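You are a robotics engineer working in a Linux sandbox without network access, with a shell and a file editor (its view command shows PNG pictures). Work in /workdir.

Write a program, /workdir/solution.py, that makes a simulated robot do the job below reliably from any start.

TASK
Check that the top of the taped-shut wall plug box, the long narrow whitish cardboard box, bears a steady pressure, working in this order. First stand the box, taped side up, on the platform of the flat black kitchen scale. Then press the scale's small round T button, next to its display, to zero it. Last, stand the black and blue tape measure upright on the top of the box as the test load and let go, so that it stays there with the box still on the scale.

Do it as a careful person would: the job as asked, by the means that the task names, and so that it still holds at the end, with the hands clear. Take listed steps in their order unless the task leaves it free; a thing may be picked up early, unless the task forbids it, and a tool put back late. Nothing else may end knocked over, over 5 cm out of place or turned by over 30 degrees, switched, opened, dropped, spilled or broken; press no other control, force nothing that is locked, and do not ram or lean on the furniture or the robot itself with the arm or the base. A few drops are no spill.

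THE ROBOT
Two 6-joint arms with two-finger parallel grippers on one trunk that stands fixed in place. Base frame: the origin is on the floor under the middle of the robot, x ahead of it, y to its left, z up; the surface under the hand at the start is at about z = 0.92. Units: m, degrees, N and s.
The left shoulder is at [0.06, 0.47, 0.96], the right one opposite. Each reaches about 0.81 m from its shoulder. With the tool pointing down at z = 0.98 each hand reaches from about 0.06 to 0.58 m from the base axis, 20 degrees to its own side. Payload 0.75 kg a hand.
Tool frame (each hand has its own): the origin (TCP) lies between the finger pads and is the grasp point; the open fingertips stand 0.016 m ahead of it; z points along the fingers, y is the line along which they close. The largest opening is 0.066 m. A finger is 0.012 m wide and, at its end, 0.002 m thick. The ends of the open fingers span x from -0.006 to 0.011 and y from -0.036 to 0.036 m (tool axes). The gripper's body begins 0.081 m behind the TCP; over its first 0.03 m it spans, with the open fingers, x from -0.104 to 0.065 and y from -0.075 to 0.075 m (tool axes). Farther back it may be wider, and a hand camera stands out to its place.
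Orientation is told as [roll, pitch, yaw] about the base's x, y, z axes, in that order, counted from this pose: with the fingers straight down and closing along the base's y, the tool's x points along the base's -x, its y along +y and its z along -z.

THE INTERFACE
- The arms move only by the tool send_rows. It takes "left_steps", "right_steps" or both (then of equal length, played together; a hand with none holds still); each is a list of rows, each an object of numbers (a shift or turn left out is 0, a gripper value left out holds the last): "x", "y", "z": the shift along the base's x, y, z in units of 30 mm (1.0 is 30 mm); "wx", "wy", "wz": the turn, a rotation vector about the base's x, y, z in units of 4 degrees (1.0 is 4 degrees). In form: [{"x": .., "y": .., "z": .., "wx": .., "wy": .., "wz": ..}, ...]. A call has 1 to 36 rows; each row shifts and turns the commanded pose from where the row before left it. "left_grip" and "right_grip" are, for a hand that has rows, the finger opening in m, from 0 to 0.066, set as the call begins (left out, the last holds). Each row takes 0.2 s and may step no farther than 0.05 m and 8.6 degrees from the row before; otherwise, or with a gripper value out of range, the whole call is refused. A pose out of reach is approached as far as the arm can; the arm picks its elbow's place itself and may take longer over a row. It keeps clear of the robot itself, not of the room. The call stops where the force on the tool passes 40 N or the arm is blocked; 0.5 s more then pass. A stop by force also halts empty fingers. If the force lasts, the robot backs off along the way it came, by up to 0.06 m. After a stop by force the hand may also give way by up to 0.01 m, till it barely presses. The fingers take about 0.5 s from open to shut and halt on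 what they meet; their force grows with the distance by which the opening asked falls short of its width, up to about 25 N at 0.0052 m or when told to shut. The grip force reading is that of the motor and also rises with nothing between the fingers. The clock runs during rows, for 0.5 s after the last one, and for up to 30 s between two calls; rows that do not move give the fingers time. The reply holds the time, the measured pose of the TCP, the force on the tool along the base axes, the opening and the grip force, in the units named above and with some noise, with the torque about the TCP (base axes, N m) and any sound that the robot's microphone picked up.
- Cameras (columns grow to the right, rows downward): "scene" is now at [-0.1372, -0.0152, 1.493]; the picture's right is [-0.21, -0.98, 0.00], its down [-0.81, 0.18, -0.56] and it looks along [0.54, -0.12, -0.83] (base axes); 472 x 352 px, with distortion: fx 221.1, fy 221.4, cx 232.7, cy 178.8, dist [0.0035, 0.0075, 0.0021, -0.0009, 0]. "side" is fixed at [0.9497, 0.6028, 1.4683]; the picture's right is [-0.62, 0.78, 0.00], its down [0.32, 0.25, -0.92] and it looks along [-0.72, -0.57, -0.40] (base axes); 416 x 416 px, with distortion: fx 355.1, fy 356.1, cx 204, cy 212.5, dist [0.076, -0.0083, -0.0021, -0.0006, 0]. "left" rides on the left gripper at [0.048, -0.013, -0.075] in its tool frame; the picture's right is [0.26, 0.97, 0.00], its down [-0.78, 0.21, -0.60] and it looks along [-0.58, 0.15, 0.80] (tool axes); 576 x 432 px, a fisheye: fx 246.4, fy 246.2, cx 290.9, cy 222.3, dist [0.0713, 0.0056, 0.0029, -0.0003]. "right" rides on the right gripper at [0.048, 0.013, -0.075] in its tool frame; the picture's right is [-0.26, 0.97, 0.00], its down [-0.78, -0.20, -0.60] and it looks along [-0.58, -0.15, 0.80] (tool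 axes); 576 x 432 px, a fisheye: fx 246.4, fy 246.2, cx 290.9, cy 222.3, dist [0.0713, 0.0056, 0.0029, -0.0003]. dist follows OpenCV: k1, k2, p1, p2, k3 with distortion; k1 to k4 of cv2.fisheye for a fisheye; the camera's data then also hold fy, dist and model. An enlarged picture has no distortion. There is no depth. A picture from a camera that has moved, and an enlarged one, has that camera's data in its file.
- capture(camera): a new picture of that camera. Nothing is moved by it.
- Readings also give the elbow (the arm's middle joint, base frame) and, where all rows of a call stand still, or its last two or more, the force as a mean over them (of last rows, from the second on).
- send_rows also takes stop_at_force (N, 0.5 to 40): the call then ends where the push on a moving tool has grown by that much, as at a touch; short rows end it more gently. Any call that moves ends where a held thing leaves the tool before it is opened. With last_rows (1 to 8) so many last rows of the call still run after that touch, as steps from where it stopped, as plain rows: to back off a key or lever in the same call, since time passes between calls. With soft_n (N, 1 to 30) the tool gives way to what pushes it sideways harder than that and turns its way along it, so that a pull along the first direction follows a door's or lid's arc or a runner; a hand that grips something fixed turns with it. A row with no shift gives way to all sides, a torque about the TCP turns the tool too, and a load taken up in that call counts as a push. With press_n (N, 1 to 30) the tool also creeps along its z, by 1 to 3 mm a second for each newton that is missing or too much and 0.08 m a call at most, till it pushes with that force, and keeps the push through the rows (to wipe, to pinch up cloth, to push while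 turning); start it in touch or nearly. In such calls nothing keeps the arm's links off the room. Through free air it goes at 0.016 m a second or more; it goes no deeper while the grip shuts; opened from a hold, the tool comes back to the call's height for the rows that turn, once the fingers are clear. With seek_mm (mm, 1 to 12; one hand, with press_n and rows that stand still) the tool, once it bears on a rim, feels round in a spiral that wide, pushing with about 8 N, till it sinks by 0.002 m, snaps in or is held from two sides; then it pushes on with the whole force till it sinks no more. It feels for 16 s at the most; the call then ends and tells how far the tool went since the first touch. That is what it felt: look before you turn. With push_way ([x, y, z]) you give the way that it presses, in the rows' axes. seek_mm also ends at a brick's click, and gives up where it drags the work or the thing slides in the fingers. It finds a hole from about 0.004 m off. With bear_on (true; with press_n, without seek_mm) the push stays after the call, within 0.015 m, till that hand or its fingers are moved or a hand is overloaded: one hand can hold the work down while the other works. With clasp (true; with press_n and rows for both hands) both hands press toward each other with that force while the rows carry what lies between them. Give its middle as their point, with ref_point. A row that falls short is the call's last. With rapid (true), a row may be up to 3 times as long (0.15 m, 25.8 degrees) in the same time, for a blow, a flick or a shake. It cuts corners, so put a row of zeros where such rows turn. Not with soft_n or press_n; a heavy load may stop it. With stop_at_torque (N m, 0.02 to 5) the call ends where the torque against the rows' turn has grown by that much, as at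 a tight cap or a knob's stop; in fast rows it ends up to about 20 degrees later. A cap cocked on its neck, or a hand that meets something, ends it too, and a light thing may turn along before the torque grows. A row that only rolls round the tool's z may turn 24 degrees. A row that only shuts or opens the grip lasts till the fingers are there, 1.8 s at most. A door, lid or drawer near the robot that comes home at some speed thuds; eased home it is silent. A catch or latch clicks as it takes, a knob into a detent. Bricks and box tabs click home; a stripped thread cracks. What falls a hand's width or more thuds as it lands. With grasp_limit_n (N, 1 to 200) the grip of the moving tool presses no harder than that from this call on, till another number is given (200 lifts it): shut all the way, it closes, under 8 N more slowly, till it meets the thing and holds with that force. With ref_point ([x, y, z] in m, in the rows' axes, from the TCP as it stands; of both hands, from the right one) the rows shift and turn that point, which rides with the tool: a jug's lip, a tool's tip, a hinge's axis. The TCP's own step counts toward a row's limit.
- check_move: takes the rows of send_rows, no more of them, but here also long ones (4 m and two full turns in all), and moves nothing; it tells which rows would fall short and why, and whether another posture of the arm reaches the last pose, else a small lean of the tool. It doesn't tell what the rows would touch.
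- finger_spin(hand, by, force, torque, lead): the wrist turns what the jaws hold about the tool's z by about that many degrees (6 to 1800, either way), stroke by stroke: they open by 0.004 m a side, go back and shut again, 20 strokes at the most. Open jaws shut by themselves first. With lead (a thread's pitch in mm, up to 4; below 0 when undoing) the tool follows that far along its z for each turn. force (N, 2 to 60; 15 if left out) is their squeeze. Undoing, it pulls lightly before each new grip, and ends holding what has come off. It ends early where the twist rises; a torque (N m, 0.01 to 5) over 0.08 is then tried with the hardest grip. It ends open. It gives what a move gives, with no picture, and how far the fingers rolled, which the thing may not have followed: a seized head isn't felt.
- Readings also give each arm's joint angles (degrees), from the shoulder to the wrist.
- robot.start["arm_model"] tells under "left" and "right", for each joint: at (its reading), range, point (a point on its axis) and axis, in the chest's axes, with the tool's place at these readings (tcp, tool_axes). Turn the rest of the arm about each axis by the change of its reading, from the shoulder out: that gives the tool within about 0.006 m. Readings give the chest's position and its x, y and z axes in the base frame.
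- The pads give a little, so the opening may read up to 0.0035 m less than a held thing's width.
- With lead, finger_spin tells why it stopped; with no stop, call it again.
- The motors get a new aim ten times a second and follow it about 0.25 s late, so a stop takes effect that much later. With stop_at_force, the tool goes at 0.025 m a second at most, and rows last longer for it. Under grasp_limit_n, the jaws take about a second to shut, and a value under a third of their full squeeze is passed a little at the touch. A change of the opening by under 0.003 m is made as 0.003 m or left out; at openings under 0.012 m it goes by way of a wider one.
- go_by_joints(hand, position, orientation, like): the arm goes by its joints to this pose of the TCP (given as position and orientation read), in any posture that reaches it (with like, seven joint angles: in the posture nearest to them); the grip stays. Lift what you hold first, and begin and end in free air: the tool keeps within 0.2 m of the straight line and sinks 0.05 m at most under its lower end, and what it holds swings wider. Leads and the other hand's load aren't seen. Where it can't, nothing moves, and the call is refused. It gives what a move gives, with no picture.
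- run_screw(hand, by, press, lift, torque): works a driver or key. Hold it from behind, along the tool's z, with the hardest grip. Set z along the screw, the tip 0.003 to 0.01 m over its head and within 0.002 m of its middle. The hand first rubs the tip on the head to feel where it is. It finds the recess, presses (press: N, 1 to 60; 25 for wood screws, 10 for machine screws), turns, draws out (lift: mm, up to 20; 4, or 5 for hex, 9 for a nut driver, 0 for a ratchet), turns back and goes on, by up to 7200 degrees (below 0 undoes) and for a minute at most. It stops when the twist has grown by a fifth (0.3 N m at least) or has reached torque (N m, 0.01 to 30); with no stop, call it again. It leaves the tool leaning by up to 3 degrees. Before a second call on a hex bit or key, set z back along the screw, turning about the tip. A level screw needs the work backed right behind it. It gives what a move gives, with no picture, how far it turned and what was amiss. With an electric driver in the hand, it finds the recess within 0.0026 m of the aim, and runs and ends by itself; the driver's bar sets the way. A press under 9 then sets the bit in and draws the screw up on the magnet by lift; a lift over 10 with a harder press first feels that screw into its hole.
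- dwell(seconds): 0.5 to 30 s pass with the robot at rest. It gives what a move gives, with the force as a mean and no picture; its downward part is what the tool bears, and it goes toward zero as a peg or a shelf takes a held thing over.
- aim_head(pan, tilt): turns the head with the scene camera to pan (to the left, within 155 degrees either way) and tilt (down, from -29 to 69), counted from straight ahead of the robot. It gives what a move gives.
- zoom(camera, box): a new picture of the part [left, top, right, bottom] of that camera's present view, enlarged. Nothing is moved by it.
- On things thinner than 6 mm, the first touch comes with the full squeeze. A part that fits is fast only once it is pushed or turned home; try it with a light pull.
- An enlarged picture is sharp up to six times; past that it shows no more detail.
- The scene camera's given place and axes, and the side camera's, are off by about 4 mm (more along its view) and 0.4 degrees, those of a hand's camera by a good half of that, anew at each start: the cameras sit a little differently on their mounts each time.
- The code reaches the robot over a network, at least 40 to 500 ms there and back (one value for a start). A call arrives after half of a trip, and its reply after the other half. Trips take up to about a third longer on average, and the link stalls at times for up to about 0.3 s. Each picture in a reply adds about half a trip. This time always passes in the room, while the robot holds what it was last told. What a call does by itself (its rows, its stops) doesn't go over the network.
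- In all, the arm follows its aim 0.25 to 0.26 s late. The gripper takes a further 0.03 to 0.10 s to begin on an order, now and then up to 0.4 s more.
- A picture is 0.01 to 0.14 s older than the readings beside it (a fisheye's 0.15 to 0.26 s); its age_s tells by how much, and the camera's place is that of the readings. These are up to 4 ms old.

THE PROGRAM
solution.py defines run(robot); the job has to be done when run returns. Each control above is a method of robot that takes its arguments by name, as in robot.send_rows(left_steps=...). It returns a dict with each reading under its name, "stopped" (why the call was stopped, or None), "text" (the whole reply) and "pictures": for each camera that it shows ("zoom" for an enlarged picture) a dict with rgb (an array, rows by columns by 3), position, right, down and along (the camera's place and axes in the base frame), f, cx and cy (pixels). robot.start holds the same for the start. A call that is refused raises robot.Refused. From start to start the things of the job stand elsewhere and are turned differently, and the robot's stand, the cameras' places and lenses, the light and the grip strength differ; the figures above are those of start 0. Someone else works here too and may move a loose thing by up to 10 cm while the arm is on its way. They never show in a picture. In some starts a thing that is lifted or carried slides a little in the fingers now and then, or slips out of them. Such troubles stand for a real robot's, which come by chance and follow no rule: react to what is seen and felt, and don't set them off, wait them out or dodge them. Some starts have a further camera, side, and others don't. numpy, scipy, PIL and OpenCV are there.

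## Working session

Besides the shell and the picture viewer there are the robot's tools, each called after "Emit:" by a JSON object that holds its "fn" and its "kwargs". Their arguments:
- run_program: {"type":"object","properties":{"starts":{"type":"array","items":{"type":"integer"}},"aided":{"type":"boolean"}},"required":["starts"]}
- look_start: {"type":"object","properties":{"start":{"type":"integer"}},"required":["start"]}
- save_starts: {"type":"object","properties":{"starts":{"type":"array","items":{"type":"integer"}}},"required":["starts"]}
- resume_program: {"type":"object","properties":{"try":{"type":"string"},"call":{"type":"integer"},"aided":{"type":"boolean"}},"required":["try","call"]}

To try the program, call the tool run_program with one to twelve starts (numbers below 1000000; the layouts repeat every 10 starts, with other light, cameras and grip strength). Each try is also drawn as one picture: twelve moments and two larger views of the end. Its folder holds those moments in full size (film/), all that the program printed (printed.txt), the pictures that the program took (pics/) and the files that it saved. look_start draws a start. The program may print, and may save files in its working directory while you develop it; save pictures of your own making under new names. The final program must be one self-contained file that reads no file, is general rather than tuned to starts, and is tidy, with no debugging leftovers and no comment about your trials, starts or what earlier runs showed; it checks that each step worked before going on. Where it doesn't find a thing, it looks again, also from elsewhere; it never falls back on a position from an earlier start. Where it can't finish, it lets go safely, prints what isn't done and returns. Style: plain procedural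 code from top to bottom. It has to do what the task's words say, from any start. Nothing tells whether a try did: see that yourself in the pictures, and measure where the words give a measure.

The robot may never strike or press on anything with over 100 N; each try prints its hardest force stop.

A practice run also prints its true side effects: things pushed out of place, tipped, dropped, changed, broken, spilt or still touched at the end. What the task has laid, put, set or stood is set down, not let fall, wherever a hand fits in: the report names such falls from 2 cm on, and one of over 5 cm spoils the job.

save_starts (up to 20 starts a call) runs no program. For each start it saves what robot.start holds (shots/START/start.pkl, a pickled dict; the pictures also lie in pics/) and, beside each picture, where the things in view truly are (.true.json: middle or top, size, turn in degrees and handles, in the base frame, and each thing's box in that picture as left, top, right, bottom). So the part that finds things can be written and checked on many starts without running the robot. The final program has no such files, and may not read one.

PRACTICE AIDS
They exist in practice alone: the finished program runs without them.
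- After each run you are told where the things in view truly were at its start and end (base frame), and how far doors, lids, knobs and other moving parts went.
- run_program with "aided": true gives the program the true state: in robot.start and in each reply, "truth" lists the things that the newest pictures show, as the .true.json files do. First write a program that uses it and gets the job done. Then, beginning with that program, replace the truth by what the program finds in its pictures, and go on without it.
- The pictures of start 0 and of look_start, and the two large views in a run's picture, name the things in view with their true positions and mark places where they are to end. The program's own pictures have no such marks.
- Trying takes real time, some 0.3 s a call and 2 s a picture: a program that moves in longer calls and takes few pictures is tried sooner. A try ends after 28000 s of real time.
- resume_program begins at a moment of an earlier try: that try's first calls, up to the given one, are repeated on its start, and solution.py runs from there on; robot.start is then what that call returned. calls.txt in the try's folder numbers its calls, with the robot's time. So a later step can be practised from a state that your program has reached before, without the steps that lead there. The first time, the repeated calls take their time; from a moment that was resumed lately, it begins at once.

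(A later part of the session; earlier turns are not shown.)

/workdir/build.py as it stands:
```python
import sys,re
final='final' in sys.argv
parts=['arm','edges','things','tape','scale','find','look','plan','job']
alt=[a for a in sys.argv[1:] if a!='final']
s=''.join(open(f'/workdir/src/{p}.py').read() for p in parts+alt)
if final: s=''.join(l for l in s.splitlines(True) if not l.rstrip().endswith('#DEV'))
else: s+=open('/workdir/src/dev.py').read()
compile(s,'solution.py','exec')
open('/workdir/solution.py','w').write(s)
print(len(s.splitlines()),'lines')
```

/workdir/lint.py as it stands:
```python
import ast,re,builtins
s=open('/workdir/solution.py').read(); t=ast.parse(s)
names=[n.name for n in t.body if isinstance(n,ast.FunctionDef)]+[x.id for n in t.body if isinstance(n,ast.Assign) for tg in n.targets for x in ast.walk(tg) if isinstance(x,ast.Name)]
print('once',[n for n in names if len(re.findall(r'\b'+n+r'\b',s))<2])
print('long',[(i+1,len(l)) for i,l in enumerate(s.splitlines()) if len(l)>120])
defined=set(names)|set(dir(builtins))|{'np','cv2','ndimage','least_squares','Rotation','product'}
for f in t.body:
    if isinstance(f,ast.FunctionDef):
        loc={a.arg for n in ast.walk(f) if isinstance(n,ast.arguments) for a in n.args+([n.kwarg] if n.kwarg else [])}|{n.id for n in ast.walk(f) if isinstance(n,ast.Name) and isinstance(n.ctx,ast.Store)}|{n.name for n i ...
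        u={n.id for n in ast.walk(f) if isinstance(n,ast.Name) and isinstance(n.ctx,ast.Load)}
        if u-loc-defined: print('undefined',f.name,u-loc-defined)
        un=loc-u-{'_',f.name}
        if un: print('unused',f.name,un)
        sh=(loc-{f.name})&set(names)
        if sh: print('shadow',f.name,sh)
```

```bash
cd /workdir && python3 build.py final && python3 lint.py; wc -l solution.py; md5sum solution.py; ls
```

```text
1048 lines
once ['run']
long []
unused panel_edges {'eye', 'pose'}
unused scale_edges {'eye', 'pose'}
1048 solution.py
134c11ee8f4771074d843ea878cdbf8a  solution.py
build.py
ds.py
dump.py
ed.py
exp1.py
fing.pkl
fingerfit.py
fingerfit2.py
fingfit.pkl
held.pkl
kf.py
kin.py
kv.py
lg.sh
lint.py
mkfing.py
mont.py
odd.py
pics
runs
shots
solution.py
solution_012.txt
solution_015.txt
src
src_014
src_016
src_017
src_019
src_020
start0
t1.py
t10.py
t11.py
t12.py
t13.py
t14.py
t15.py
t16.py
t17.py
t18.py
t19.py
t2.py
t20.py
t21.py
t22.py
t23.py
t24.py
t25.py
t26.py
t3.py
t4.py
t5.py
t6.py
t7.py
t8.py
t9.py
tidy.py
tr.py
v
```

Emit:
{"fn": "run_program", "kwargs": {"starts": [600,601,602,603,604,605,606,607,608,609,615,616]}}

```text
start 600: the program ran to its end; ended at 229 s after 141 calls; force stops 0; side effects: none; picture: runs/021_start600/film.png
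truly, at the start (base frame, m): wall plug box middle [0.335, 0.104, 0.965], turned 167.0 degrees; kitchen scale pan top [0.548, -0.1, 0.938], turned -90.0 degrees; kitchen scale tare button middle [0.444, -0.155, 0.939], slid to -0.0 (shut 0.0, open 0.002); tape measure middle [0.3, -0.288, 0.953], turned 4.0 degrees; left batten screw middle [0.576, 0.39, 0.975], slid to 0.0 (shut 0.0, open 0.022); kitchen scale middle [0.53, -0.1, 0.929], turned -90.0 degrees; screw batten middle [0.58, 0.28, 0.942], turned -88.0 degrees; driver bit middle [0.715, 0.51, 1.134], turned to 0.0 degrees (shut 0.0, open 360.0); dented board middle [0.59, -0.42, 0.929], turned -89.0 degrees
truly, at the end (base frame, m): wall plug box middle [0.535, -0.091, 0.983], turned 130.0 degrees; kitchen scale pan top [0.548, -0.1, 0.938], turned -90.0 degrees; kitchen scale tare button middle [0.444, -0.155, 0.939], slid to -0.0 (shut 0.0, open 0.002); tape measure middle [0.535, -0.091, 1.061], turned 32.0 degrees; left batten screw middle [0.576, 0.39, 0.975], slid to 0.0 (shut 0.0, open 0.022); sanding block middle [0.55, -0.67, 0.936], turned -5.0 degrees; dented board middle [0.59, -0.42, 0.929], turned -89.0 degrees
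truly, parts that move: kitchen scale tare button slides from 0 (shut) to 2 (open) mm: -0 at the start, -0 to 2 on the way, -0 at the end; left batten screw slides from 0 (shut) to 22 (open) mm: 0 at the start, 0 to 0 on the way, 0 at the end; driver bit turns from 0 (shut) to 360 (open) degrees: 0 at the start, 0 to 0 on the way, 0 at the end; right batten screw slides from 0 (shut) to 22 (open) mm: 0 at the start, 0 to 0 on the way, 0 at the end; middle batten screw slides from 0 (shut) to 22 (open) mm: 22 at the start, 22 to 22 on the way, 22 at the end
Done: the tape measure stands on the box on the zeroed scale.

start 601: the program ran to its end; ended at 239 s after 151 calls; force stops 0; side effects: none; picture: runs/021_start601/film.png
truly, at the start (base frame, m): wall plug box middle [0.379, 0.318, 0.965], turned -15.0 degrees; kitchen scale pan top [0.548, 0.0, 0.938], turned -90.0 degrees; kitchen scale tare button middle [0.444, -0.055, 0.939], slid to -0.0 (shut 0.0, open 0.002); tape measure middle [0.419, -0.259, 0.953], turned 104.0 degrees; right batten screw middle [0.584, 0.27, 0.975], slid to 0.0 (shut 0.0, open 0.022); sanding block middle [0.55, -0.57, 0.936], turned -5.0 degrees; kitchen scale middle [0.53, 0.0, 0.929], turned -90.0 degrees; dented board middle [0.59, -0.32, 0.929], turned -89.0 degrees; screw batten middle [0.58, 0.38, 0.942], turned -88.0 degrees
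truly, at the end (base frame, m): wall plug box middle [0.542, 0.005, 0.983], turned -48.0 degrees; kitchen scale pan top [0.548, 0.0, 0.938], turned -90.0 degrees; kitchen scale tare button middle [0.444, -0.055, 0.939], slid to -0.0 (shut 0.0, open 0.002); tape measure middle [0.539, 0.005, 1.061], turned 49.0 degrees; sanding block middle [0.55, -0.57, 0.936], turned -5.0 degrees; screw batten middle [0.58, 0.38, 0.942], turned -88.0 degrees; microwave power dial middle [0.577, -0.84, 1.114], turned to 180.0 degrees (shut 0.0, open 180.0); dented board middle [0.59, -0.32, 0.929], turned -89.0 degrees
truly, parts that move: kitchen scale tare button slides from 0 (shut) to 2 (open) mm: -0 at the start, -0 to 2 on the way, -0 at the end; right batten screw slides from 0 (shut) to 22 (open) mm: 0 at the start, 0 to 0 on the way, 0 at the end; microwave power dial turns from 0 (shut) to 180 (open) degrees: 180 at the start, 180 to 180 on the way, 180 at the end; left batten screw slides from 0 (shut) to 22 (open) mm: 0 at the start, 0 to 0 on the way, 0 at the end; middle batten screw slides from 0 (shut) to 22 (open) mm: 22 at the start, 22 to 22 on the way, 22 at the end
Done: the tape measure stands on the box on the zeroed scale.

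start 602: the program ran to its end; ended at 272 s after 175 calls; force stops 0; side effects: none; picture: runs/021_start602/film.png
truly, at the start (base frame, m): wall plug box middle [0.324, 0.254, 0.965], turned 26.0 degrees; kitchen scale pan top [0.548, 0.0, 0.938], turned -90.0 degrees; kitchen scale tare button middle [0.444, -0.055, 0.939], slid to -0.0 (shut 0.0, open 0.002); tape measure middle [0.352, -0.126, 0.953], turned 39.0 degrees; kitchen scale middle [0.53, 0.0, 0.929], turned -90.0 degrees; right batten screw middle [0.584, 0.27, 0.975], slid to 0.0 (shut 0.0, open 0.022); screw batten middle [0.58, 0.38, 0.942], turned -88.0 degrees
truly, at the end (base frame, m): wall plug box middle [0.54, 0.006, 0.983], turned -52.0 degrees; kitchen scale pan top [0.548, 0.0, 0.938], turned -90.0 degrees; kitchen scale tare button middle [0.444, -0.055, 0.939], slid to -0.0 (shut 0.0, open 0.002); tape measure middle [0.539, 0.008, 1.061], turned 29.0 degrees; left batten screw middle [0.576, 0.49, 0.975], slid to 0.0 (shut 0.0, open 0.022); sanding block middle [0.55, -0.57, 0.936], turned -5.0 degrees; screw batten middle [0.58, 0.38, 0.942], turned -88.0 degrees; microwave power dial middle [0.577, -0.84, 1.114], turned to 180.0 degrees (shut 0.0, open 180.0)
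truly, parts that move: kitchen scale tare button slides from 0 (shut) to 2 (open) mm: -0 at the start, -0 to 2 on the way, -0 at the end; right batten screw slides from 0 (shut) to 22 (open) mm: 0 at the start, 0 to 0 on the way, 0 at the end; microwave power dial turns from 0 (shut) to 180 (open) degrees: 180 at the start, 180 to 180 on the way, 180 at the end; left batten screw slides from 0 (shut) to 22 (open) mm: 0 at the start, 0 to 0 on the way, 0 at the end; middle batten screw slides from 0 (shut) to 22 (open) mm: 22 at the start, 22 to 22 on the way, 22 at the end
Done: the tape measure stands on the box on the zeroed scale.

start 603: the program ran to its end; ended at 250 s after 148 calls; force stops 0; side effects: none; picture: runs/021_start603/film.png
truly, at the start (base frame, m): wall plug box middle [0.449, 0.148, 0.965], turned -6.0 degrees; kitchen scale pan top [0.548, 0.0, 0.938], turned -90.0 degrees; kitchen scale tare button middle [0.444, -0.055, 0.939], slid to -0.0 (shut 0.0, open 0.002); tape measure middle [0.325, -0.235, 0.953], turned -38.0 degrees; kitchen scale middle [0.53, 0.0, 0.929], turned -90.0 degrees; right batten screw middle [0.584, 0.27, 0.975], slid to 0.0 (shut 0.0, open 0.022)
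truly, at the end (base frame, m): wall plug box middle [0.544, 0.009, 0.983], turned -60.0 degrees; kitchen scale pan top [0.548, 0.0, 0.938], turned -90.0 degrees; kitchen scale tare button middle [0.444, -0.055, 0.939], slid to -0.0 (shut 0.0, open 0.002); tape measure middle [0.543, 0.004, 1.061], turned 40.0 degrees; left batten screw middle [0.576, 0.49, 0.975], slid to 0.0 (shut 0.0, open 0.022); sanding block middle [0.55, -0.57, 0.936], turned -5.0 degrees; screw batten middle [0.58, 0.38, 0.942], turned -88.0 degrees; microwave power dial middle [0.576, -0.841, 1.114], turned to 180.0 degrees (shut 0.0, open 180.0)
truly, parts that move: kitchen scale tare button slides from 0 (shut) to 2 (open) mm: -0 at the start, -0 to 2 on the way, -0 at the end; right batten screw slides from 0 (shut) to 22 (open) mm: 0 at the start, 0 to 0 on the way, 0 at the end; left batten screw slides from 0 (shut) to 22 (open) mm: 0 at the start, 0 to 0 on the way, 0 at the end; middle batten screw slides from 0 (shut) to 22 (open) mm: 22 at the start, 22 to 22 on the way, 22 at the end; microwave power dial turns from 0 (shut) to 180 (open) degrees: 180 at the start, 180 to 180 on the way, 180 at the end
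Done: the tape measure stands on the box on the zeroed scale.

start 604: the program ran to its end; ended at 233 s after 153 calls; force stops 0; side effects: none; picture: runs/021_start604/film.png
truly, at the start (base frame, m): wall plug box middle [0.301, 0.195, 0.965], turned -56.0 degrees; kitchen scale pan top [0.548, 0.0, 0.938], turned -90.0 degrees; kitchen scale tare button middle [0.444, -0.055, 0.939], slid to -0.0 (shut 0.0, open 0.002); tape measure middle [0.307, -0.214, 0.953], turned 178.0 degrees; kitchen scale middle [0.53, 0.0, 0.929], turned -90.0 degrees; right batten screw middle [0.584, 0.27, 0.975], slid to 0.0 (shut 0.0, open 0.022)
truly, at the end (base frame, m): wall plug box middle [0.541, 0.005, 0.983], turned -51.0 degrees; kitchen scale pan top [0.548, 0.0, 0.938], turned -90.0 degrees; kitchen scale tare button middle [0.444, -0.055, 0.939], slid to -0.0 (shut 0.0, open 0.002); tape measure middle [0.547, 0.007, 1.061], turned -139.0 degrees; sanding block middle [0.55, -0.57, 0.936], turned -5.0 degrees; screw batten middle [0.58, 0.38, 0.942], turned -88.0 degrees; microwave power dial middle [0.577, -0.84, 1.114], turned to 180.0 degrees (shut 0.0, open 180.0)
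truly, parts that move: kitchen scale tare button slides from 0 (shut) to 2 (open) mm: -0 at the start, -0 to 2 on the way, -0 at the end; right batten screw slides from 0 (shut) to 22 (open) mm: 0 at the start, 0 to 0 on the way, 0 at the end; microwave power dial turns from 0 (shut) to 180 (open) degrees: 180 at the start, 180 to 180 on the way, 180 at the end; left batten screw slides from 0 (shut) to 22 (open) mm: 0 at the start, 0 to 0 on the way, 0 at the end; middle batten screw slides from 0 (shut) to 22 (open) mm: 22 at the start, 22 to 22 on the way, 22 at the end
Done: the tape measure stands on the box on the zeroed scale.

start 605: the program ran to its end; ended at 336 s after 214 calls; force stops 0; side effects: none; picture: runs/021_start605/film.png
truly, at the start (base frame, m): wall plug box middle [0.295, 0.211, 0.965], turned -118.0 degrees; kitchen scale pan top [0.548, 0.1, 0.938], turned -90.0 degrees; kitchen scale tare button middle [0.444, 0.045, 0.939], slid to -0.0 (shut 0.0, open 0.002); tape measure middle [0.332, -0.11, 0.953], turned 178.0 degrees; sanding block middle [0.55, -0.47, 0.936], turned -5.0 degrees; kitchen scale middle [0.53, 0.1, 0.929], turned -90.0 degrees; microwave power dial middle [0.577, -0.74, 1.114], turned to 180.0 degrees (shut 0.0, open 180.0); right batten screw middle [0.584, 0.37, 0.975], slid to 0.0 (shut 0.0, open 0.022); microwave timer dial middle [0.577, -0.74, 1.017], turned to -0.0 degrees (shut 0.0, open 300.0); decorator sponge middle [0.65, -0.55, 0.94]; dented board middle [0.59, -0.22, 0.929], turned -89.0 degrees
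truly, at the end (base frame, m): wall plug box middle [0.532, 0.102, 0.983], turned -50.0 degrees; kitchen scale pan top [0.548, 0.1, 0.938], turned -90.0 degrees; kitchen scale tare button middle [0.444, 0.045, 0.939], slid to -0.0 (shut 0.0, open 0.002); tape measure middle [0.533, 0.103, 1.061], turned 131.0 degrees; sanding block middle [0.55, -0.47, 0.936], turned -5.0 degrees; microwave power dial middle [0.577, -0.74, 1.114], turned to 180.0 degrees (shut 0.0, open 180.0); screw batten middle [0.58, 0.48, 0.942], turned -88.0 degrees; right batten screw middle [0.584, 0.37, 0.975], slid to 0.0 (shut 0.0, open 0.022); microwave timer dial middle [0.577, -0.74, 1.017], turned to -0.0 degrees (shut 0.0, open 300.0)
truly, parts that move: kitchen scale tare button slides from 0 (shut) to 2 (open) mm: -0 at the start, -0 to 2 on the way, -0 at the end; microwave power dial turns from 0 (shut) to 180 (open) degrees: 180 at the start, 180 to 180 on the way, 180 at the end; right batten screw slides from 0 (shut) to 22 (open) mm: 0 at the start, 0 to 0 on the way, 0 at the end; microwave timer dial turns from 0 (shut) to 300 (open) degrees: -0 at the start, -0 to -0 on the way, -0 at the end; left batten screw slides from 0 (shut) to 22 (open) mm: 0 at the start, 0 to 0 on the way, 0 at the end; middle batten screw slides from 0 (shut) to 22 (open) mm: 22 at the start, 22 to 22 on the way, 22 at the end
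Done: the tape measure stands on the box on the zeroed scale.

start 606: the program ran to its end; ended at 324 s after 226 calls; force stops 0; side effects: none; picture: runs/021_start606/film.png
truly, at the start (base frame, m): wall plug box middle [0.496, 0.339, 0.965], turned -96.0 degrees; kitchen scale pan top [0.598, 0.05, 0.938], turned -90.0 degrees; kitchen scale tare button middle [0.494, -0.005, 0.939], slid to -0.0 (shut 0.0, open 0.002); tape measure middle [0.415, -0.211, 0.953], turned -7.0 degrees; sanding block middle [0.6, -0.52, 0.936], turned -5.0 degrees
truly, at the end (base frame, m): wall plug box middle [0.59, 0.056, 0.983], turned -49.0 degrees; kitchen scale pan top [0.598, 0.05, 0.938], turned -90.0 degrees; kitchen scale tare button middle [0.494, -0.005, 0.939], slid to -0.0 (shut 0.0, open 0.002); tape measure middle [0.595, 0.06, 1.061], turned -39.0 degrees; left batten screw middle [0.626, 0.54, 0.975], slid to 0.0 (shut 0.0, open 0.022); sanding block middle [0.6, -0.52, 0.936], turned -5.0 degrees; screw batten middle [0.63, 0.43, 0.942], turned -88.0 degrees
truly, parts that move: kitchen scale tare button slides from 0 (shut) to 2 (open) mm: -0 at the start, -0 to 2 on the way, -0 at the end; left batten screw slides from 0 (shut) to 22 (open) mm: 0 at the start, 0 to 0 on the way, 0 at the end; middle batten screw slides from 0 (shut) to 22 (open) mm: 22 at the start, 22 to 22 on the way, 22 at the end; right batten screw slides from 0 (shut) to 22 (open) mm: 0 at the start, 0 to 0 on the way, 0 at the end; driver bit turns from 0 (shut) to 360 (open) degrees: 0 at the start, 0 to 0 on the way, 0 at the end; cordless screwdriver trigger slides from 0 (shut) to 8 (open) mm: -0 at the start, -0 to -0 on the way, -0 at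 the end; driver direction switch turns from -10 (shut) to 10 (open) degrees: -10 at the start, -10 to -10 on the way, -10 at the end; microwave power dial turns from 0 (shut) to 180 (open) degrees: 180 at the start, 180 to 180 on the way, 180 at the end
Done: the tape measure stands on the box on the zeroed scale.

start 607: the program ran to its end; ended at 247 s after 148 calls; force stops 0; side effects: none; picture: runs/021_start607/film.png
truly, at the start (base frame, m): wall plug box middle [0.333, 0.248, 0.965], turned 109.0 degrees; kitchen scale pan top [0.548, 0.0, 0.938], turned -90.0 degrees; kitchen scale tare button middle [0.444, -0.055, 0.939], slid to -0.0 (shut 0.0, open 0.002); tape measure middle [0.434, -0.291, 0.953], turned -55.0 degrees; kitchen scale middle [0.53, 0.0, 0.929], turned -90.0 degrees; right batten screw middle [0.584, 0.27, 0.975], slid to 0.0 (shut 0.0, open 0.022); dented board middle [0.59, -0.32, 0.929], turned -89.0 degrees
truly, at the end (base frame, m): wall plug box middle [0.538, 0.007, 0.983], turned 128.0 degrees; kitchen scale pan top [0.548, 0.0, 0.938], turned -90.0 degrees; kitchen scale tare button middle [0.444, -0.055, 0.939], slid to -0.0 (shut 0.0, open 0.002); tape measure middle [0.539, 0.008, 1.061], turned 37.0 degrees; sanding block middle [0.55, -0.57, 0.936], turned -5.0 degrees; middle batten screw middle [0.58, 0.38, 0.953], slid to 0.022 (shut 0.0, open 0.022); screw batten middle [0.58, 0.38, 0.942], turned -88.0 degrees; microwave power dial middle [0.576, -0.841, 1.114], turned to 180.0 degrees (shut 0.0, open 180.0); dented board middle [0.59, -0.32, 0.929], turned -89.0 degrees
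truly, parts that move: kitchen scale tare button slides from 0 (shut) to 2 (open) mm: -0 at the start, -0 to 2 on the way, -0 at the end; right batten screw slides from 0 (shut) to 22 (open) mm: 0 at the start, 0 to 0 on the way, 0 at the end; middle batten screw slides from 0 (shut) to 22 (open) mm: 22 at the start, 22 to 22 on the way, 22 at the end; microwave power dial turns from 0 (shut) to 180 (open) degrees: 180 at the start, 180 to 180 on the way, 180 at the end; left batten screw slides from 0 (shut) to 22 (open) mm: 0 at the start, 0 to 0 on the way, 0 at the end
Done: the tape measure stands on the box on the zeroed scale.

start 608: the program ran to its end; ended at 284 s after 177 calls; force stops 0; side effects: none; picture: runs/021_start608/film.png
truly, at the start (base frame, m): wall plug box middle [0.377, 0.143, 0.965], turned -178.0 degrees; kitchen scale pan top [0.548, -0.1, 0.938], turned -90.0 degrees; kitchen scale tare button middle [0.444, -0.155, 0.939], slid to -0.0 (shut 0.0, open 0.002); tape measure middle [0.439, -0.293, 0.953], turned -122.0 degrees; kitchen scale middle [0.53, -0.1, 0.929], turned -90.0 degrees; left batten screw middle [0.576, 0.39, 0.975], slid to 0.0 (shut 0.0, open 0.022); screw batten middle [0.58, 0.28, 0.942], turned -88.0 degrees; driver bit middle [0.715, 0.51, 1.134], turned to 0.0 degrees (shut 0.0, open 360.0); dented board middle [0.59, -0.42, 0.929], turned -89.0 degrees; right batten screw middle [0.584, 0.17, 0.975], slid to 0.0 (shut 0.0, open 0.022)
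truly, at the end (base frame, m): wall plug box middle [0.539, -0.092, 0.983], turned 130.0 degrees; kitchen scale pan top [0.548, -0.1, 0.938], turned -90.0 degrees; kitchen scale tare button middle [0.444, -0.155, 0.939], slid to -0.0 (shut 0.0, open 0.002); tape measure middle [0.538, -0.089, 1.061], turned -140.0 degrees; left batten screw middle [0.576, 0.39, 0.975], slid to 0.0 (shut 0.0, open 0.022); sanding block middle [0.55, -0.67, 0.936], turned -5.0 degrees; dented board middle [0.59, -0.42, 0.929], turned -89.0 degrees; driver bit middle [0.715, 0.51, 1.134], turned to 0.0 degrees (shut 0.0, open 360.0)
truly, parts that move: kitchen scale tare button slides from 0 (shut) to 2 (open) mm: -0 at the start, -0 to 2 on the way, -0 at the end; left batten screw slides from 0 (shut) to 22 (open) mm: 0 at the start, 0 to 0 on the way, 0 at the end; driver bit turns from 0 (shut) to 360 (open) degrees: 0 at the start, 0 to 0 on the way, 0 at the end; right batten screw slides from 0 (shut) to 22 (open) mm: 0 at the start, 0 to 0 on the way, 0 at the end; middle batten screw slides from 0 (shut) to 22 (open) mm: 22 at the start, 22 to 22 on the way, 22 at the end
Done: the tape measure stands on the box on the zeroed scale.

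start 609: the program ran to its end; ended at 223 s after 144 calls; force stops 0; side effects: none; picture: runs/021_start609/film.png
truly, at the start (base frame, m): wall plug box middle [0.303, 0.226, 0.965], turned -109.0 degrees; kitchen scale pan top [0.548, 0.0, 0.938], turned -90.0 degrees; kitchen scale tare button middle [0.444, -0.055, 0.939], slid to -0.0 (shut 0.0, open 0.002); tape measure middle [0.358, -0.282, 0.953], turned -40.0 degrees; right batten screw middle [0.584, 0.27, 0.975], slid to 0.0 (shut 0.0, open 0.022); sanding block middle [0.55, -0.57, 0.936], turned -5.0 degrees; kitchen scale middle [0.53, 0.0, 0.929], turned -90.0 degrees; dented board middle [0.59, -0.32, 0.929], turned -89.0 degrees; screw batten middle [0.58, 0.38, 0.942], turned -88.0 degrees; decorator sponge middle [0.65, -0.65, 0.94]
truly, at the end (base frame, m): wall plug box middle [0.542, 0.01, 0.983], turned -60.0 degrees; kitchen scale pan top [0.548, 0.0, 0.938], turned -90.0 degrees; kitchen scale tare button middle [0.444, -0.055, 0.939], slid to -0.0 (shut 0.0, open 0.002); tape measure middle [0.536, 0.001, 1.061], turned 39.0 degrees; sanding block middle [0.55, -0.57, 0.936], turned -5.0 degrees; screw batten middle [0.58, 0.38, 0.942], turned -88.0 degrees; microwave power dial middle [0.577, -0.84, 1.114], turned to 180.0 degrees (shut 0.0, open 180.0)
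truly, parts that move: kitchen scale tare button slides from 0 (shut) to 2 (open) mm: -0 at the start, -0 to 2 on the way, -0 at the end; right batten screw slides from 0 (shut) to 22 (open) mm: 0 at the start, 0 to 0 on the way, 0 at the end; microwave power dial turns from 0 (shut) to 180 (open) degrees: 180 at the start, 180 to 180 on the way, 180 at the end; middle batten screw slides from 0 (shut) to 22 (open) mm: 22 at the start, 22 to 22 on the way, 22 at the end; left batten screw slides from 0 (shut) to 22 (open) mm: 0 at the start, 0 to 0 on the way, 0 at the end
Done: the tape measure stands on the box on the zeroed scale.

start 615: the program ran to its end; ended at 370 s after 201 calls; force stops 0; side effects: none; picture: runs/021_start615/film.png
truly, at the start (base frame, m): wall plug box middle [0.295, 0.211, 0.965], turned -118.0 degrees; kitchen scale pan top [0.548, 0.1, 0.938], turned -90.0 degrees; kitchen scale tare button middle [0.444, 0.045, 0.939], slid to -0.0 (shut 0.0, open 0.002); tape measure middle [0.332, -0.11, 0.953], turned 178.0 degrees; sanding block middle [0.55, -0.47, 0.936], turned -5.0 degrees; kitchen scale middle [0.53, 0.1, 0.929], turned -90.0 degrees; microwave timer dial middle [0.577, -0.74, 1.017], turned to -0.0 degrees (shut 0.0, open 300.0); decorator sponge middle [0.65, -0.55, 0.94]; dented board middle [0.59, -0.22, 0.929], turned -89.0 degrees
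truly, at the end (base frame, m): wall plug box middle [0.542, 0.106, 0.983], turned -50.0 degrees; kitchen scale pan top [0.548, 0.1, 0.938], turned -90.0 degrees; kitchen scale tare button middle [0.444, 0.045, 0.939], slid to -0.0 (shut 0.0, open 0.002); tape measure middle [0.541, 0.107, 1.061], turned 130.0 degrees; sanding block middle [0.55, -0.47, 0.936], turned -5.0 degrees; microwave power dial middle [0.577, -0.74, 1.114], turned to 180.0 degrees (shut 0.0, open 180.0); screw batten middle [0.58, 0.48, 0.942], turned -88.0 degrees; microwave timer dial middle [0.577, -0.74, 1.017], turned to -0.0 degrees (shut 0.0, open 300.0)
truly, parts that move: kitchen scale tare button slides from 0 (shut) to 2 (open) mm: -0 at the start, -0 to 2 on the way, -0 at the end; microwave timer dial turns from 0 (shut) to 300 (open) degrees: -0 at the start, -0 to -0 on the way, -0 at the end; left batten screw slides from 0 (shut) to 22 (open) mm: 0 at the start, 0 to 0 on the way, 0 at the end; microwave power dial turns from 0 (shut) to 180 (open) degrees: 180 at the start, 180 to 180 on the way, 180 at the end; right batten screw slides from 0 (shut) to 22 (open) mm: 0 at the start, 0 to 0 on the way, 0 at the end; middle batten screw slides from 0 (shut) to 22 (open) mm: 22 at the start, 22 to 22 on the way, 22 at the end
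Done: the tape measure stands on the box on the zeroed scale.

start 616: the program ran to its end; ended at 365 s after 246 calls; force stops 0; side effects: none; picture: runs/021_start616/film.png
truly, at the start (base frame, m): wall plug box middle [0.496, 0.339, 0.965], turned -96.0 degrees; kitchen scale pan top [0.598, 0.05, 0.938], turned -90.0 degrees; kitchen scale tare button middle [0.494, -0.005, 0.939], slid to -0.0 (shut 0.0, open 0.002); tape measure middle [0.415, -0.211, 0.953], turned -7.0 degrees; sanding block middle [0.6, -0.52, 0.936], turned -5.0 degrees; kitchen scale middle [0.58, 0.05, 0.929], turned -90.0 degrees; right batten screw middle [0.634, 0.32, 0.975], slid to 0.0 (shut 0.0, open 0.022)
truly, at the end (base frame, m): wall plug box middle [0.599, 0.06, 0.983], turned -68.0 degrees; kitchen scale pan top [0.598, 0.05, 0.938], turned -90.0 degrees; kitchen scale tare button middle [0.494, -0.005, 0.939], slid to -0.0 (shut 0.0, open 0.002); tape measure middle [0.603, 0.062, 1.061], turned -39.0 degrees; sanding block middle [0.6, -0.52, 0.936], turned -5.0 degrees; screw batten middle [0.63, 0.43, 0.942], turned -88.0 degrees
truly, parts that move: kitchen scale tare button slides from 0 (shut) to 2 (open) mm: -0 at the start, -0 to 2 on the way, -0 at the end; right batten screw slides from 0 (shut) to 22 (open) mm: 0 at the start, 0 to 0 on the way, 0 at the end; microwave power dial turns from 0 (shut) to 180 (open) degrees: 180 at the start, 180 to 180 on the way, 180 at the end; left batten screw slides from 0 (shut) to 22 (open) mm: 0 at the start, 0 to 0 on the way, 0 at the end; middle batten screw slides from 0 (shut) to 22 (open) mm: 22 at the start, 22 to 22 on the way, 22 at the end; driver bit turns from 0 (shut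) to 360 (open) degrees: 0 at the start, 0 to 0 on the way, 0 at the end; cordless screwdriver trigger slides from 0 (shut) to 8 (open) mm: -0 at the start, -0 to -0 on the way, -0 at the end; driver direction switch turns from -10 (shut) to 10 (open) degrees: -10 at the start, -10 to -10 on the way, -10 at the end
Done: the tape measure stands on the box on the zeroed scale.
```

```bash
cd /workdir && for s in 602 608; do echo == $s; ls runs/021_start$s; cat runs/021_start$s/printed.txt; done; head -60 runs/021_start602/calls.txt | cut -c1-220
```

```text
== 602
calls.txt
film
film.png
pics
printed.txt
solution.py
Done: the tape measure stands on the box on the zeroed scale.
== 608
calls.txt
film
film.png
pics
printed.txt
solution.py
Done: the tape measure stands on the box on the zeroed scale.
1 3.8 s send_rows
2 9.2 s send_rows
3 10.4 s aim_head
4 10.5 s capture
5 12.0 s zoom
6 12.9 s zoom
7 13.4 s capture
8 14.3 s zoom
9 15.4 s capture
10 15.6 s zoom
11 17.2 s zoom
12 22.1 s send_rows
13 23.7 s send_rows
14 24.8 s dwell
15 24.9 s capture
16 29.3 s send_rows
17 30.4 s dwell
18 30.6 s capture
19 33.4 s send_rows
20 34.6 s dwell
21 34.7 s capture
22 36.9 s send_rows
23 38.0 s dwell
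24 38.1 s capture
25 40.6 s send_rows
26 41.5 s send_rows
27 42.5 s send_rows
28 43.5 s send_rows
29 44.7 s send_rows
30 45.5 s send_rows
31 47.7 s send_rows
32 49.3 s send_rows
33 50.3 s send_rows
34 50.4 s zoom
35 57.2 s send_rows
36 58.8 s send_rows
37 61.8 s send_rows
38 65.6 s send_rows
39 65.8 s zoom
40 66.2 s capture
41 66.8 s zoom
42 69.6 s zoom
43 70.9 s capture
44 71.0 s zoom
45 73.3 s zoom
46 78.0 s send_rows
47 79.6 s send_rows
48 80.7 s dwell
49 80.8 s capture
50 83.8 s send_rows
51 84.9 s dwell
52 85.0 s capture
53 87.9 s send_rows
54 89.0 s dwell
55 89.1 s capture
56 91.7 s send_rows
57 92.8 s send_rows
58 93.6 s send_rows
59 94.5 s send_rows
60 95.6 s send_rows
```

View /workdir/runs/021_start602/film.png

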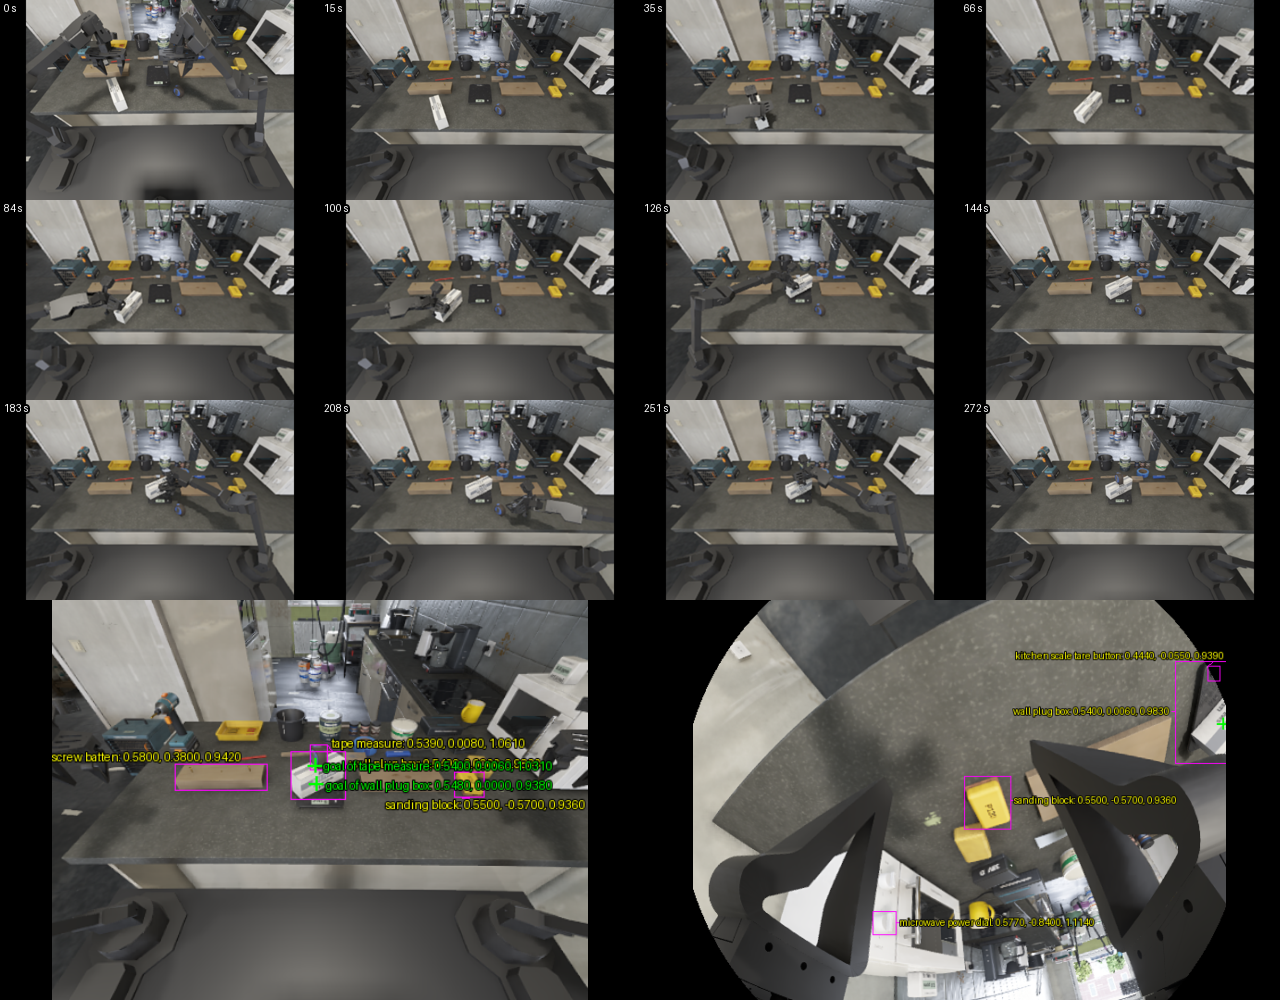

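View /workdir/runs/021_start616/film.png

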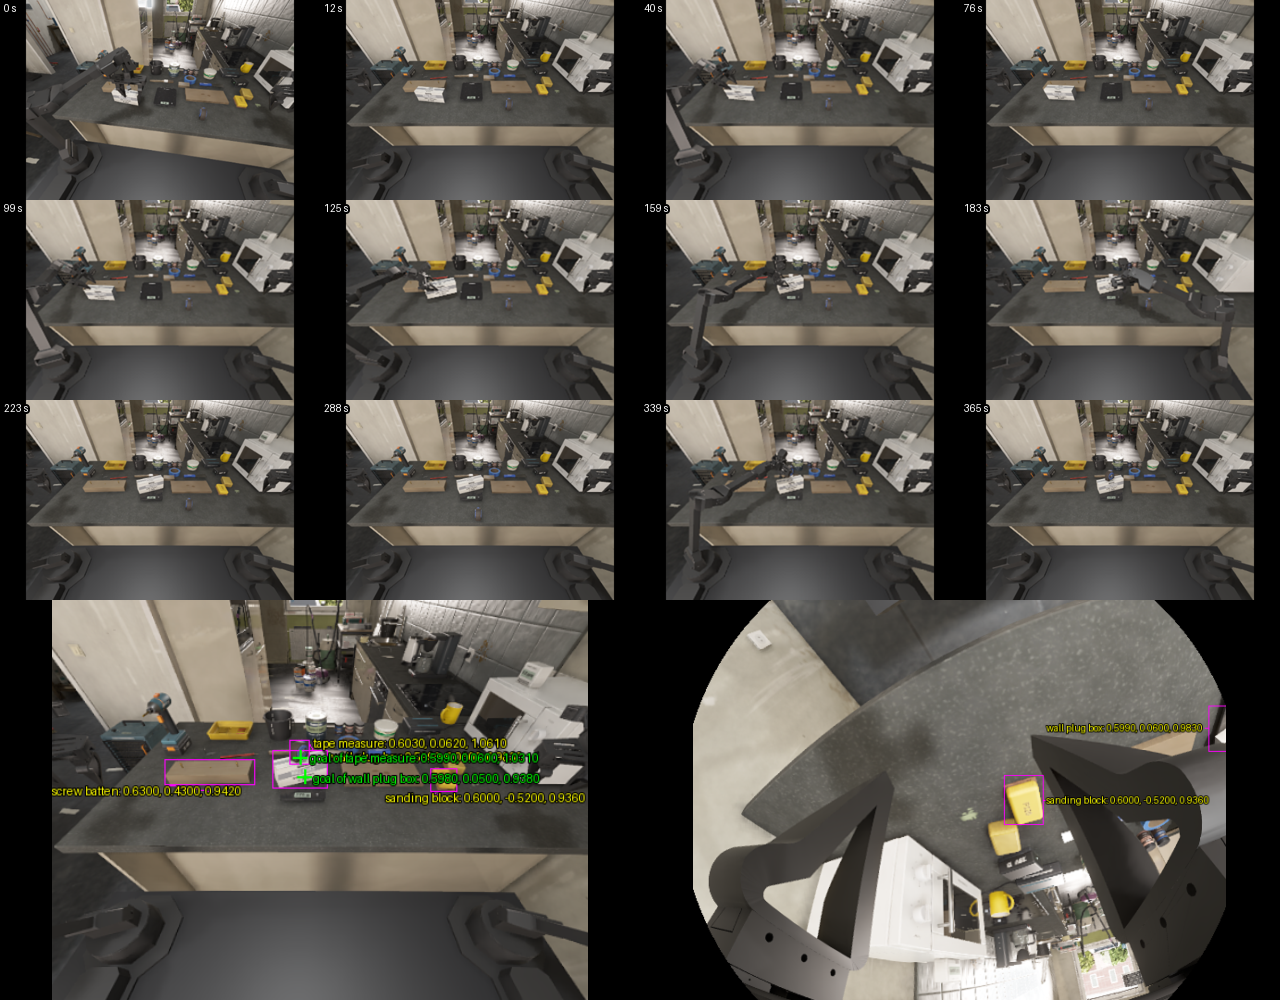

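```bash
cd /workdir && python3 - <<'E'
import re
for s in (600,601,602,603,604,605,606,607,608,609,615,616):
    L=[l.split() for l in open(f'runs/021_start{s}/calls.txt')]
    k={'send_rows':'m','zoom':'z','capture':'c','dwell':'d','aim_head':'H','go_by_joints':'J'}
    st=''.join(k.get(l[3],'?') for l in L)
    print(s,len(L),st)
E
ls runs/021_start602/pics | grep png | head -60 | tr '\n' ' '; cat mont.py | head -30
```

```text
600 141 mmHczzczczzmmdcmdcmdcmmmmmmmmmzmmzzmmzzmzzmzzmzzmzzmmzzmzmmmmzczczzmmdcmdcmmdcmdcmdcmmmmmmzczczzmmdcmdcmdcmmmmmmmmmdcmdcdcmmdcmmzmzmmmmzczczz
601 151 mmHczzczczzmmdcmdcmdcmmmmmmmmmzmmzzmzzmzzmzzmzzmzzmzzmzmzmzmzmzmmmmzczczzmmdcmdcmmdcmdcmdcmmmmmmzczczzmmdcmdcmdcmdcmmmmmmmmmdcmdcdcmmdcmmzmmmmmmmzczczz
602 175 mmHczzczczzmmdcmdcmdcmdcmmmmmmmmmzmmmmzczzczzmmdcmdcmdcmmmmmmmmmzmmzzmzzmzzmzzmzzmzzmzzmzmmmmzczczzmmdcmdcmmdcmdcmdcmmmmmmzczczzmmdcmdcmdcmmmmmmmmmdcmmdcdcmmdcmmzmmmmmmmzczczz
603 148 mmHczzczczzmmdcmdcmdcmmmmmmmmmzmmzzmmzzmmzzmzzmzzmzzmmzzmzmzmzmmmmzczczzmmdcmdcmmdcmdcmdcmmmmmmzczczzmmdcmdcmdcmmmmmmmmmdcmmdcdcmmdcmzmzmzmmmmzczczz
604 153 mmHczzczczzmmdcmdcmdcmmmmmmmmmzmmzzmzzmzzmzzmzzmzzmzzmzmzmzmzmzmzmmmmzczczzmmdcmdcmmdcmdcmdcmmmmmmzczczzmmdcmdcmdcmmmmmmmmmdcmmdcdcmmdcmzmzmzmzmmmmzczczz
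605 214 mmHczzczczzmmdcmdcmdcmmmzczzczzmmdcmdcmdcmdcmmmmmmmmmzmzzmmzzmzzmzzmzzmzzmmzzmzmzmzmmmmzczczzmmdcmdcmmdcmdcmdcmmmmmmzczczzmmdcmdcmdcmmmmmmmmmdcmmdcmdcmmmmmmmmmmmzczczzmmdcmdcmdcmmmmmmmmmmdcmmdcdcmmdcmmzmzmmmmzczczz
606 226 mmHczzczczzmmdcmdcmmmzczzczzmmdcmdcmdcmmmmmmmmmzmzzmmzzmzzmzzmzzmzzmzmzmzmmmzzmzmzmzmzmzmzmzmzmmmmzczczzmmdcmdcmmdcmdcmdcmmmmmmzczczzmmdcmdcmdcmmmmmmmmmdcmmdcmdcmmmmmmmmmmmzczczzmmdcmdcmdcmmmmmmmmmdcmmdcdcmmdcmmzmzmzmmmmzczczz
607 148 mmHczzczczzmmdcmdcmdcmdcmmmmmmmmmzmmzzmzzmzzmzzmzzmzzmzzmzmzmmmmzczczzmmdcmdcmmdcmdcmdcmmmmmmzczczzmmdcmdcmdcmmmmmmmmmdcmmdcdcmdcmmzmzmzmzmmmmzczczz
608 177 mmHczzczczzmmdcmdcmdcmdcmmmmmmmmmzmzzmmzzmzzmzzmzzmzzmmzzmzmmmmzczczzmmdcmdcmmdcmdcmdcmmmmmmzczczzmmdcmdcmdcmmmmmmmmmdcmmmmzczczzzmmdcmdcmdcmmmmmmmmmdcmmdcdcmmdcmmzmmmmmmmzczczz
609 144 mmHczzczczzmmdcmdcmdcmmmmmmmmmzmzzmmzzmzzmzzmzzmzzmmzzmzmzmmmmzczczzmmdcmdcmmdcmdcmdcmmmmmmzczczzmmdcmdcmdcmmmmmmmmmdcmmdcdcmmdcmmzmmmmmmmzczczz
615 201 mmHczzczczzmmdcmdcmdcmdcmdcmmmmmmmmmzmmzzmmzzmzzmzzmzzmzzmzzmzmzmzmzmmmmzczczzmmdcmdcmmdcmdcmdcmmmmmmzczczzmmdcmdcmdcmmmmmmmmmdcmmdcmdcmmmmmmmmmmmzczczzmmdcmdcmdcmdcmmmmmmmmmdcmmdcdcmmdcmmzmzmmmmzczczz
616 246 mmHczzczczzmmdcmdcmdcmdcmmmmmmmmmzmmzmmmmmmmmmmmzczzczzmmdcmdcmdcmdcmdcmmmmmmmmmmzmmzzmmzzmzzmzzmzzmzzmzzmzmzmzmzmmmmzczczzmmdcmdcmmdcmdcmdcmmmmmmzczczzmmdcmdcmdcmmmmmmmmmdcmmdcmdcmmmmmmmmmmmzczczzmmdcmdcmdcmmmmmmmmmdcmmdcdcmmdcmzmzmzmzmmmmzczczz
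000_left.png 000_right.png 000_scene.png 000_side.png 005_scene.png 006_zoom.png 007_zoom.png 008_scene.png 009_zoom.png 010_scene.png 011_zoom.png 012_zoom.png 017_left.png 021_left.png 025_left.png 028_left.png 040_zoom.png 047_zoom.png 048_scene.png 049_zoom.png 050_zoom.png 051_scene.png 052_zoom.png 053_zoom.png 058_left.png 062_left.png 066_left.png 078_zoom.png 082_zoom.png 083_zoom.png 085_zoom.png 086_zoom.png 089_zoom.png 090_zoom.png 092_zoom.png 093_zoom.png 096_zoom.png 097_zoom.png 099_zoom.png 100_zoom.png 103_zoom.png 104_zoom.png 106_zoom.png 112_zoom.png 113_scene.png 114_zoom.png 115_scene.png 116_zoom.png 117_zoom.png 122_right.png 126_right.png 130_right.png 134_right.png 137_right.png 146_zoom.png 147_scene.png 148_zoom.png 149_scene.png 150_zoom.png 151_zoom.png import sys,cv2,numpy as np
def mont(files,out,cols=3,h=None,labels=None):
    ims=[cv2.imread(f) if isinstance(f,str) else f for f in files]
    H=h or max(i.shape[0] for i in ims)
    ims=[cv2.resize(i,(int(i.shape[1]*H/i.shape[0]),H),interpolation=cv2.INTER_CUBIC if H>i.shape[0] else cv2.INTER_AREA) for i in ims]
    W=max(i.shape[1] for i in ims)
    rows=(len(ims)+cols-1)//cols
    M=np.zeros((rows*H,cols*W,3),np.uint8)
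    for k,i in enumerate(ims):
        i=i.copy()
        lab=labels[k] if labels else (files[k].split('/')[-1] if isinstance(files[k],str) else str(k))
        cv2.putText(i,str(lab),(4,16),0,0.5,(0,255,0),1)
        M[k//cols*H:k//cols*H+H,k%cols*W:k%cols*W+i.shape[1]]=i
    cv2.imwrite(out,M)
if __name__=='__main__':
    mont(sys.argv[4:],sys.argv[1],int(sys.argv[2]),int(sys.argv[3]) or None)
```

```bash
cd /workdir && sed -n '/^def pick/,/^def run/p' solution.py | head -330
```

```text
(no output)
```

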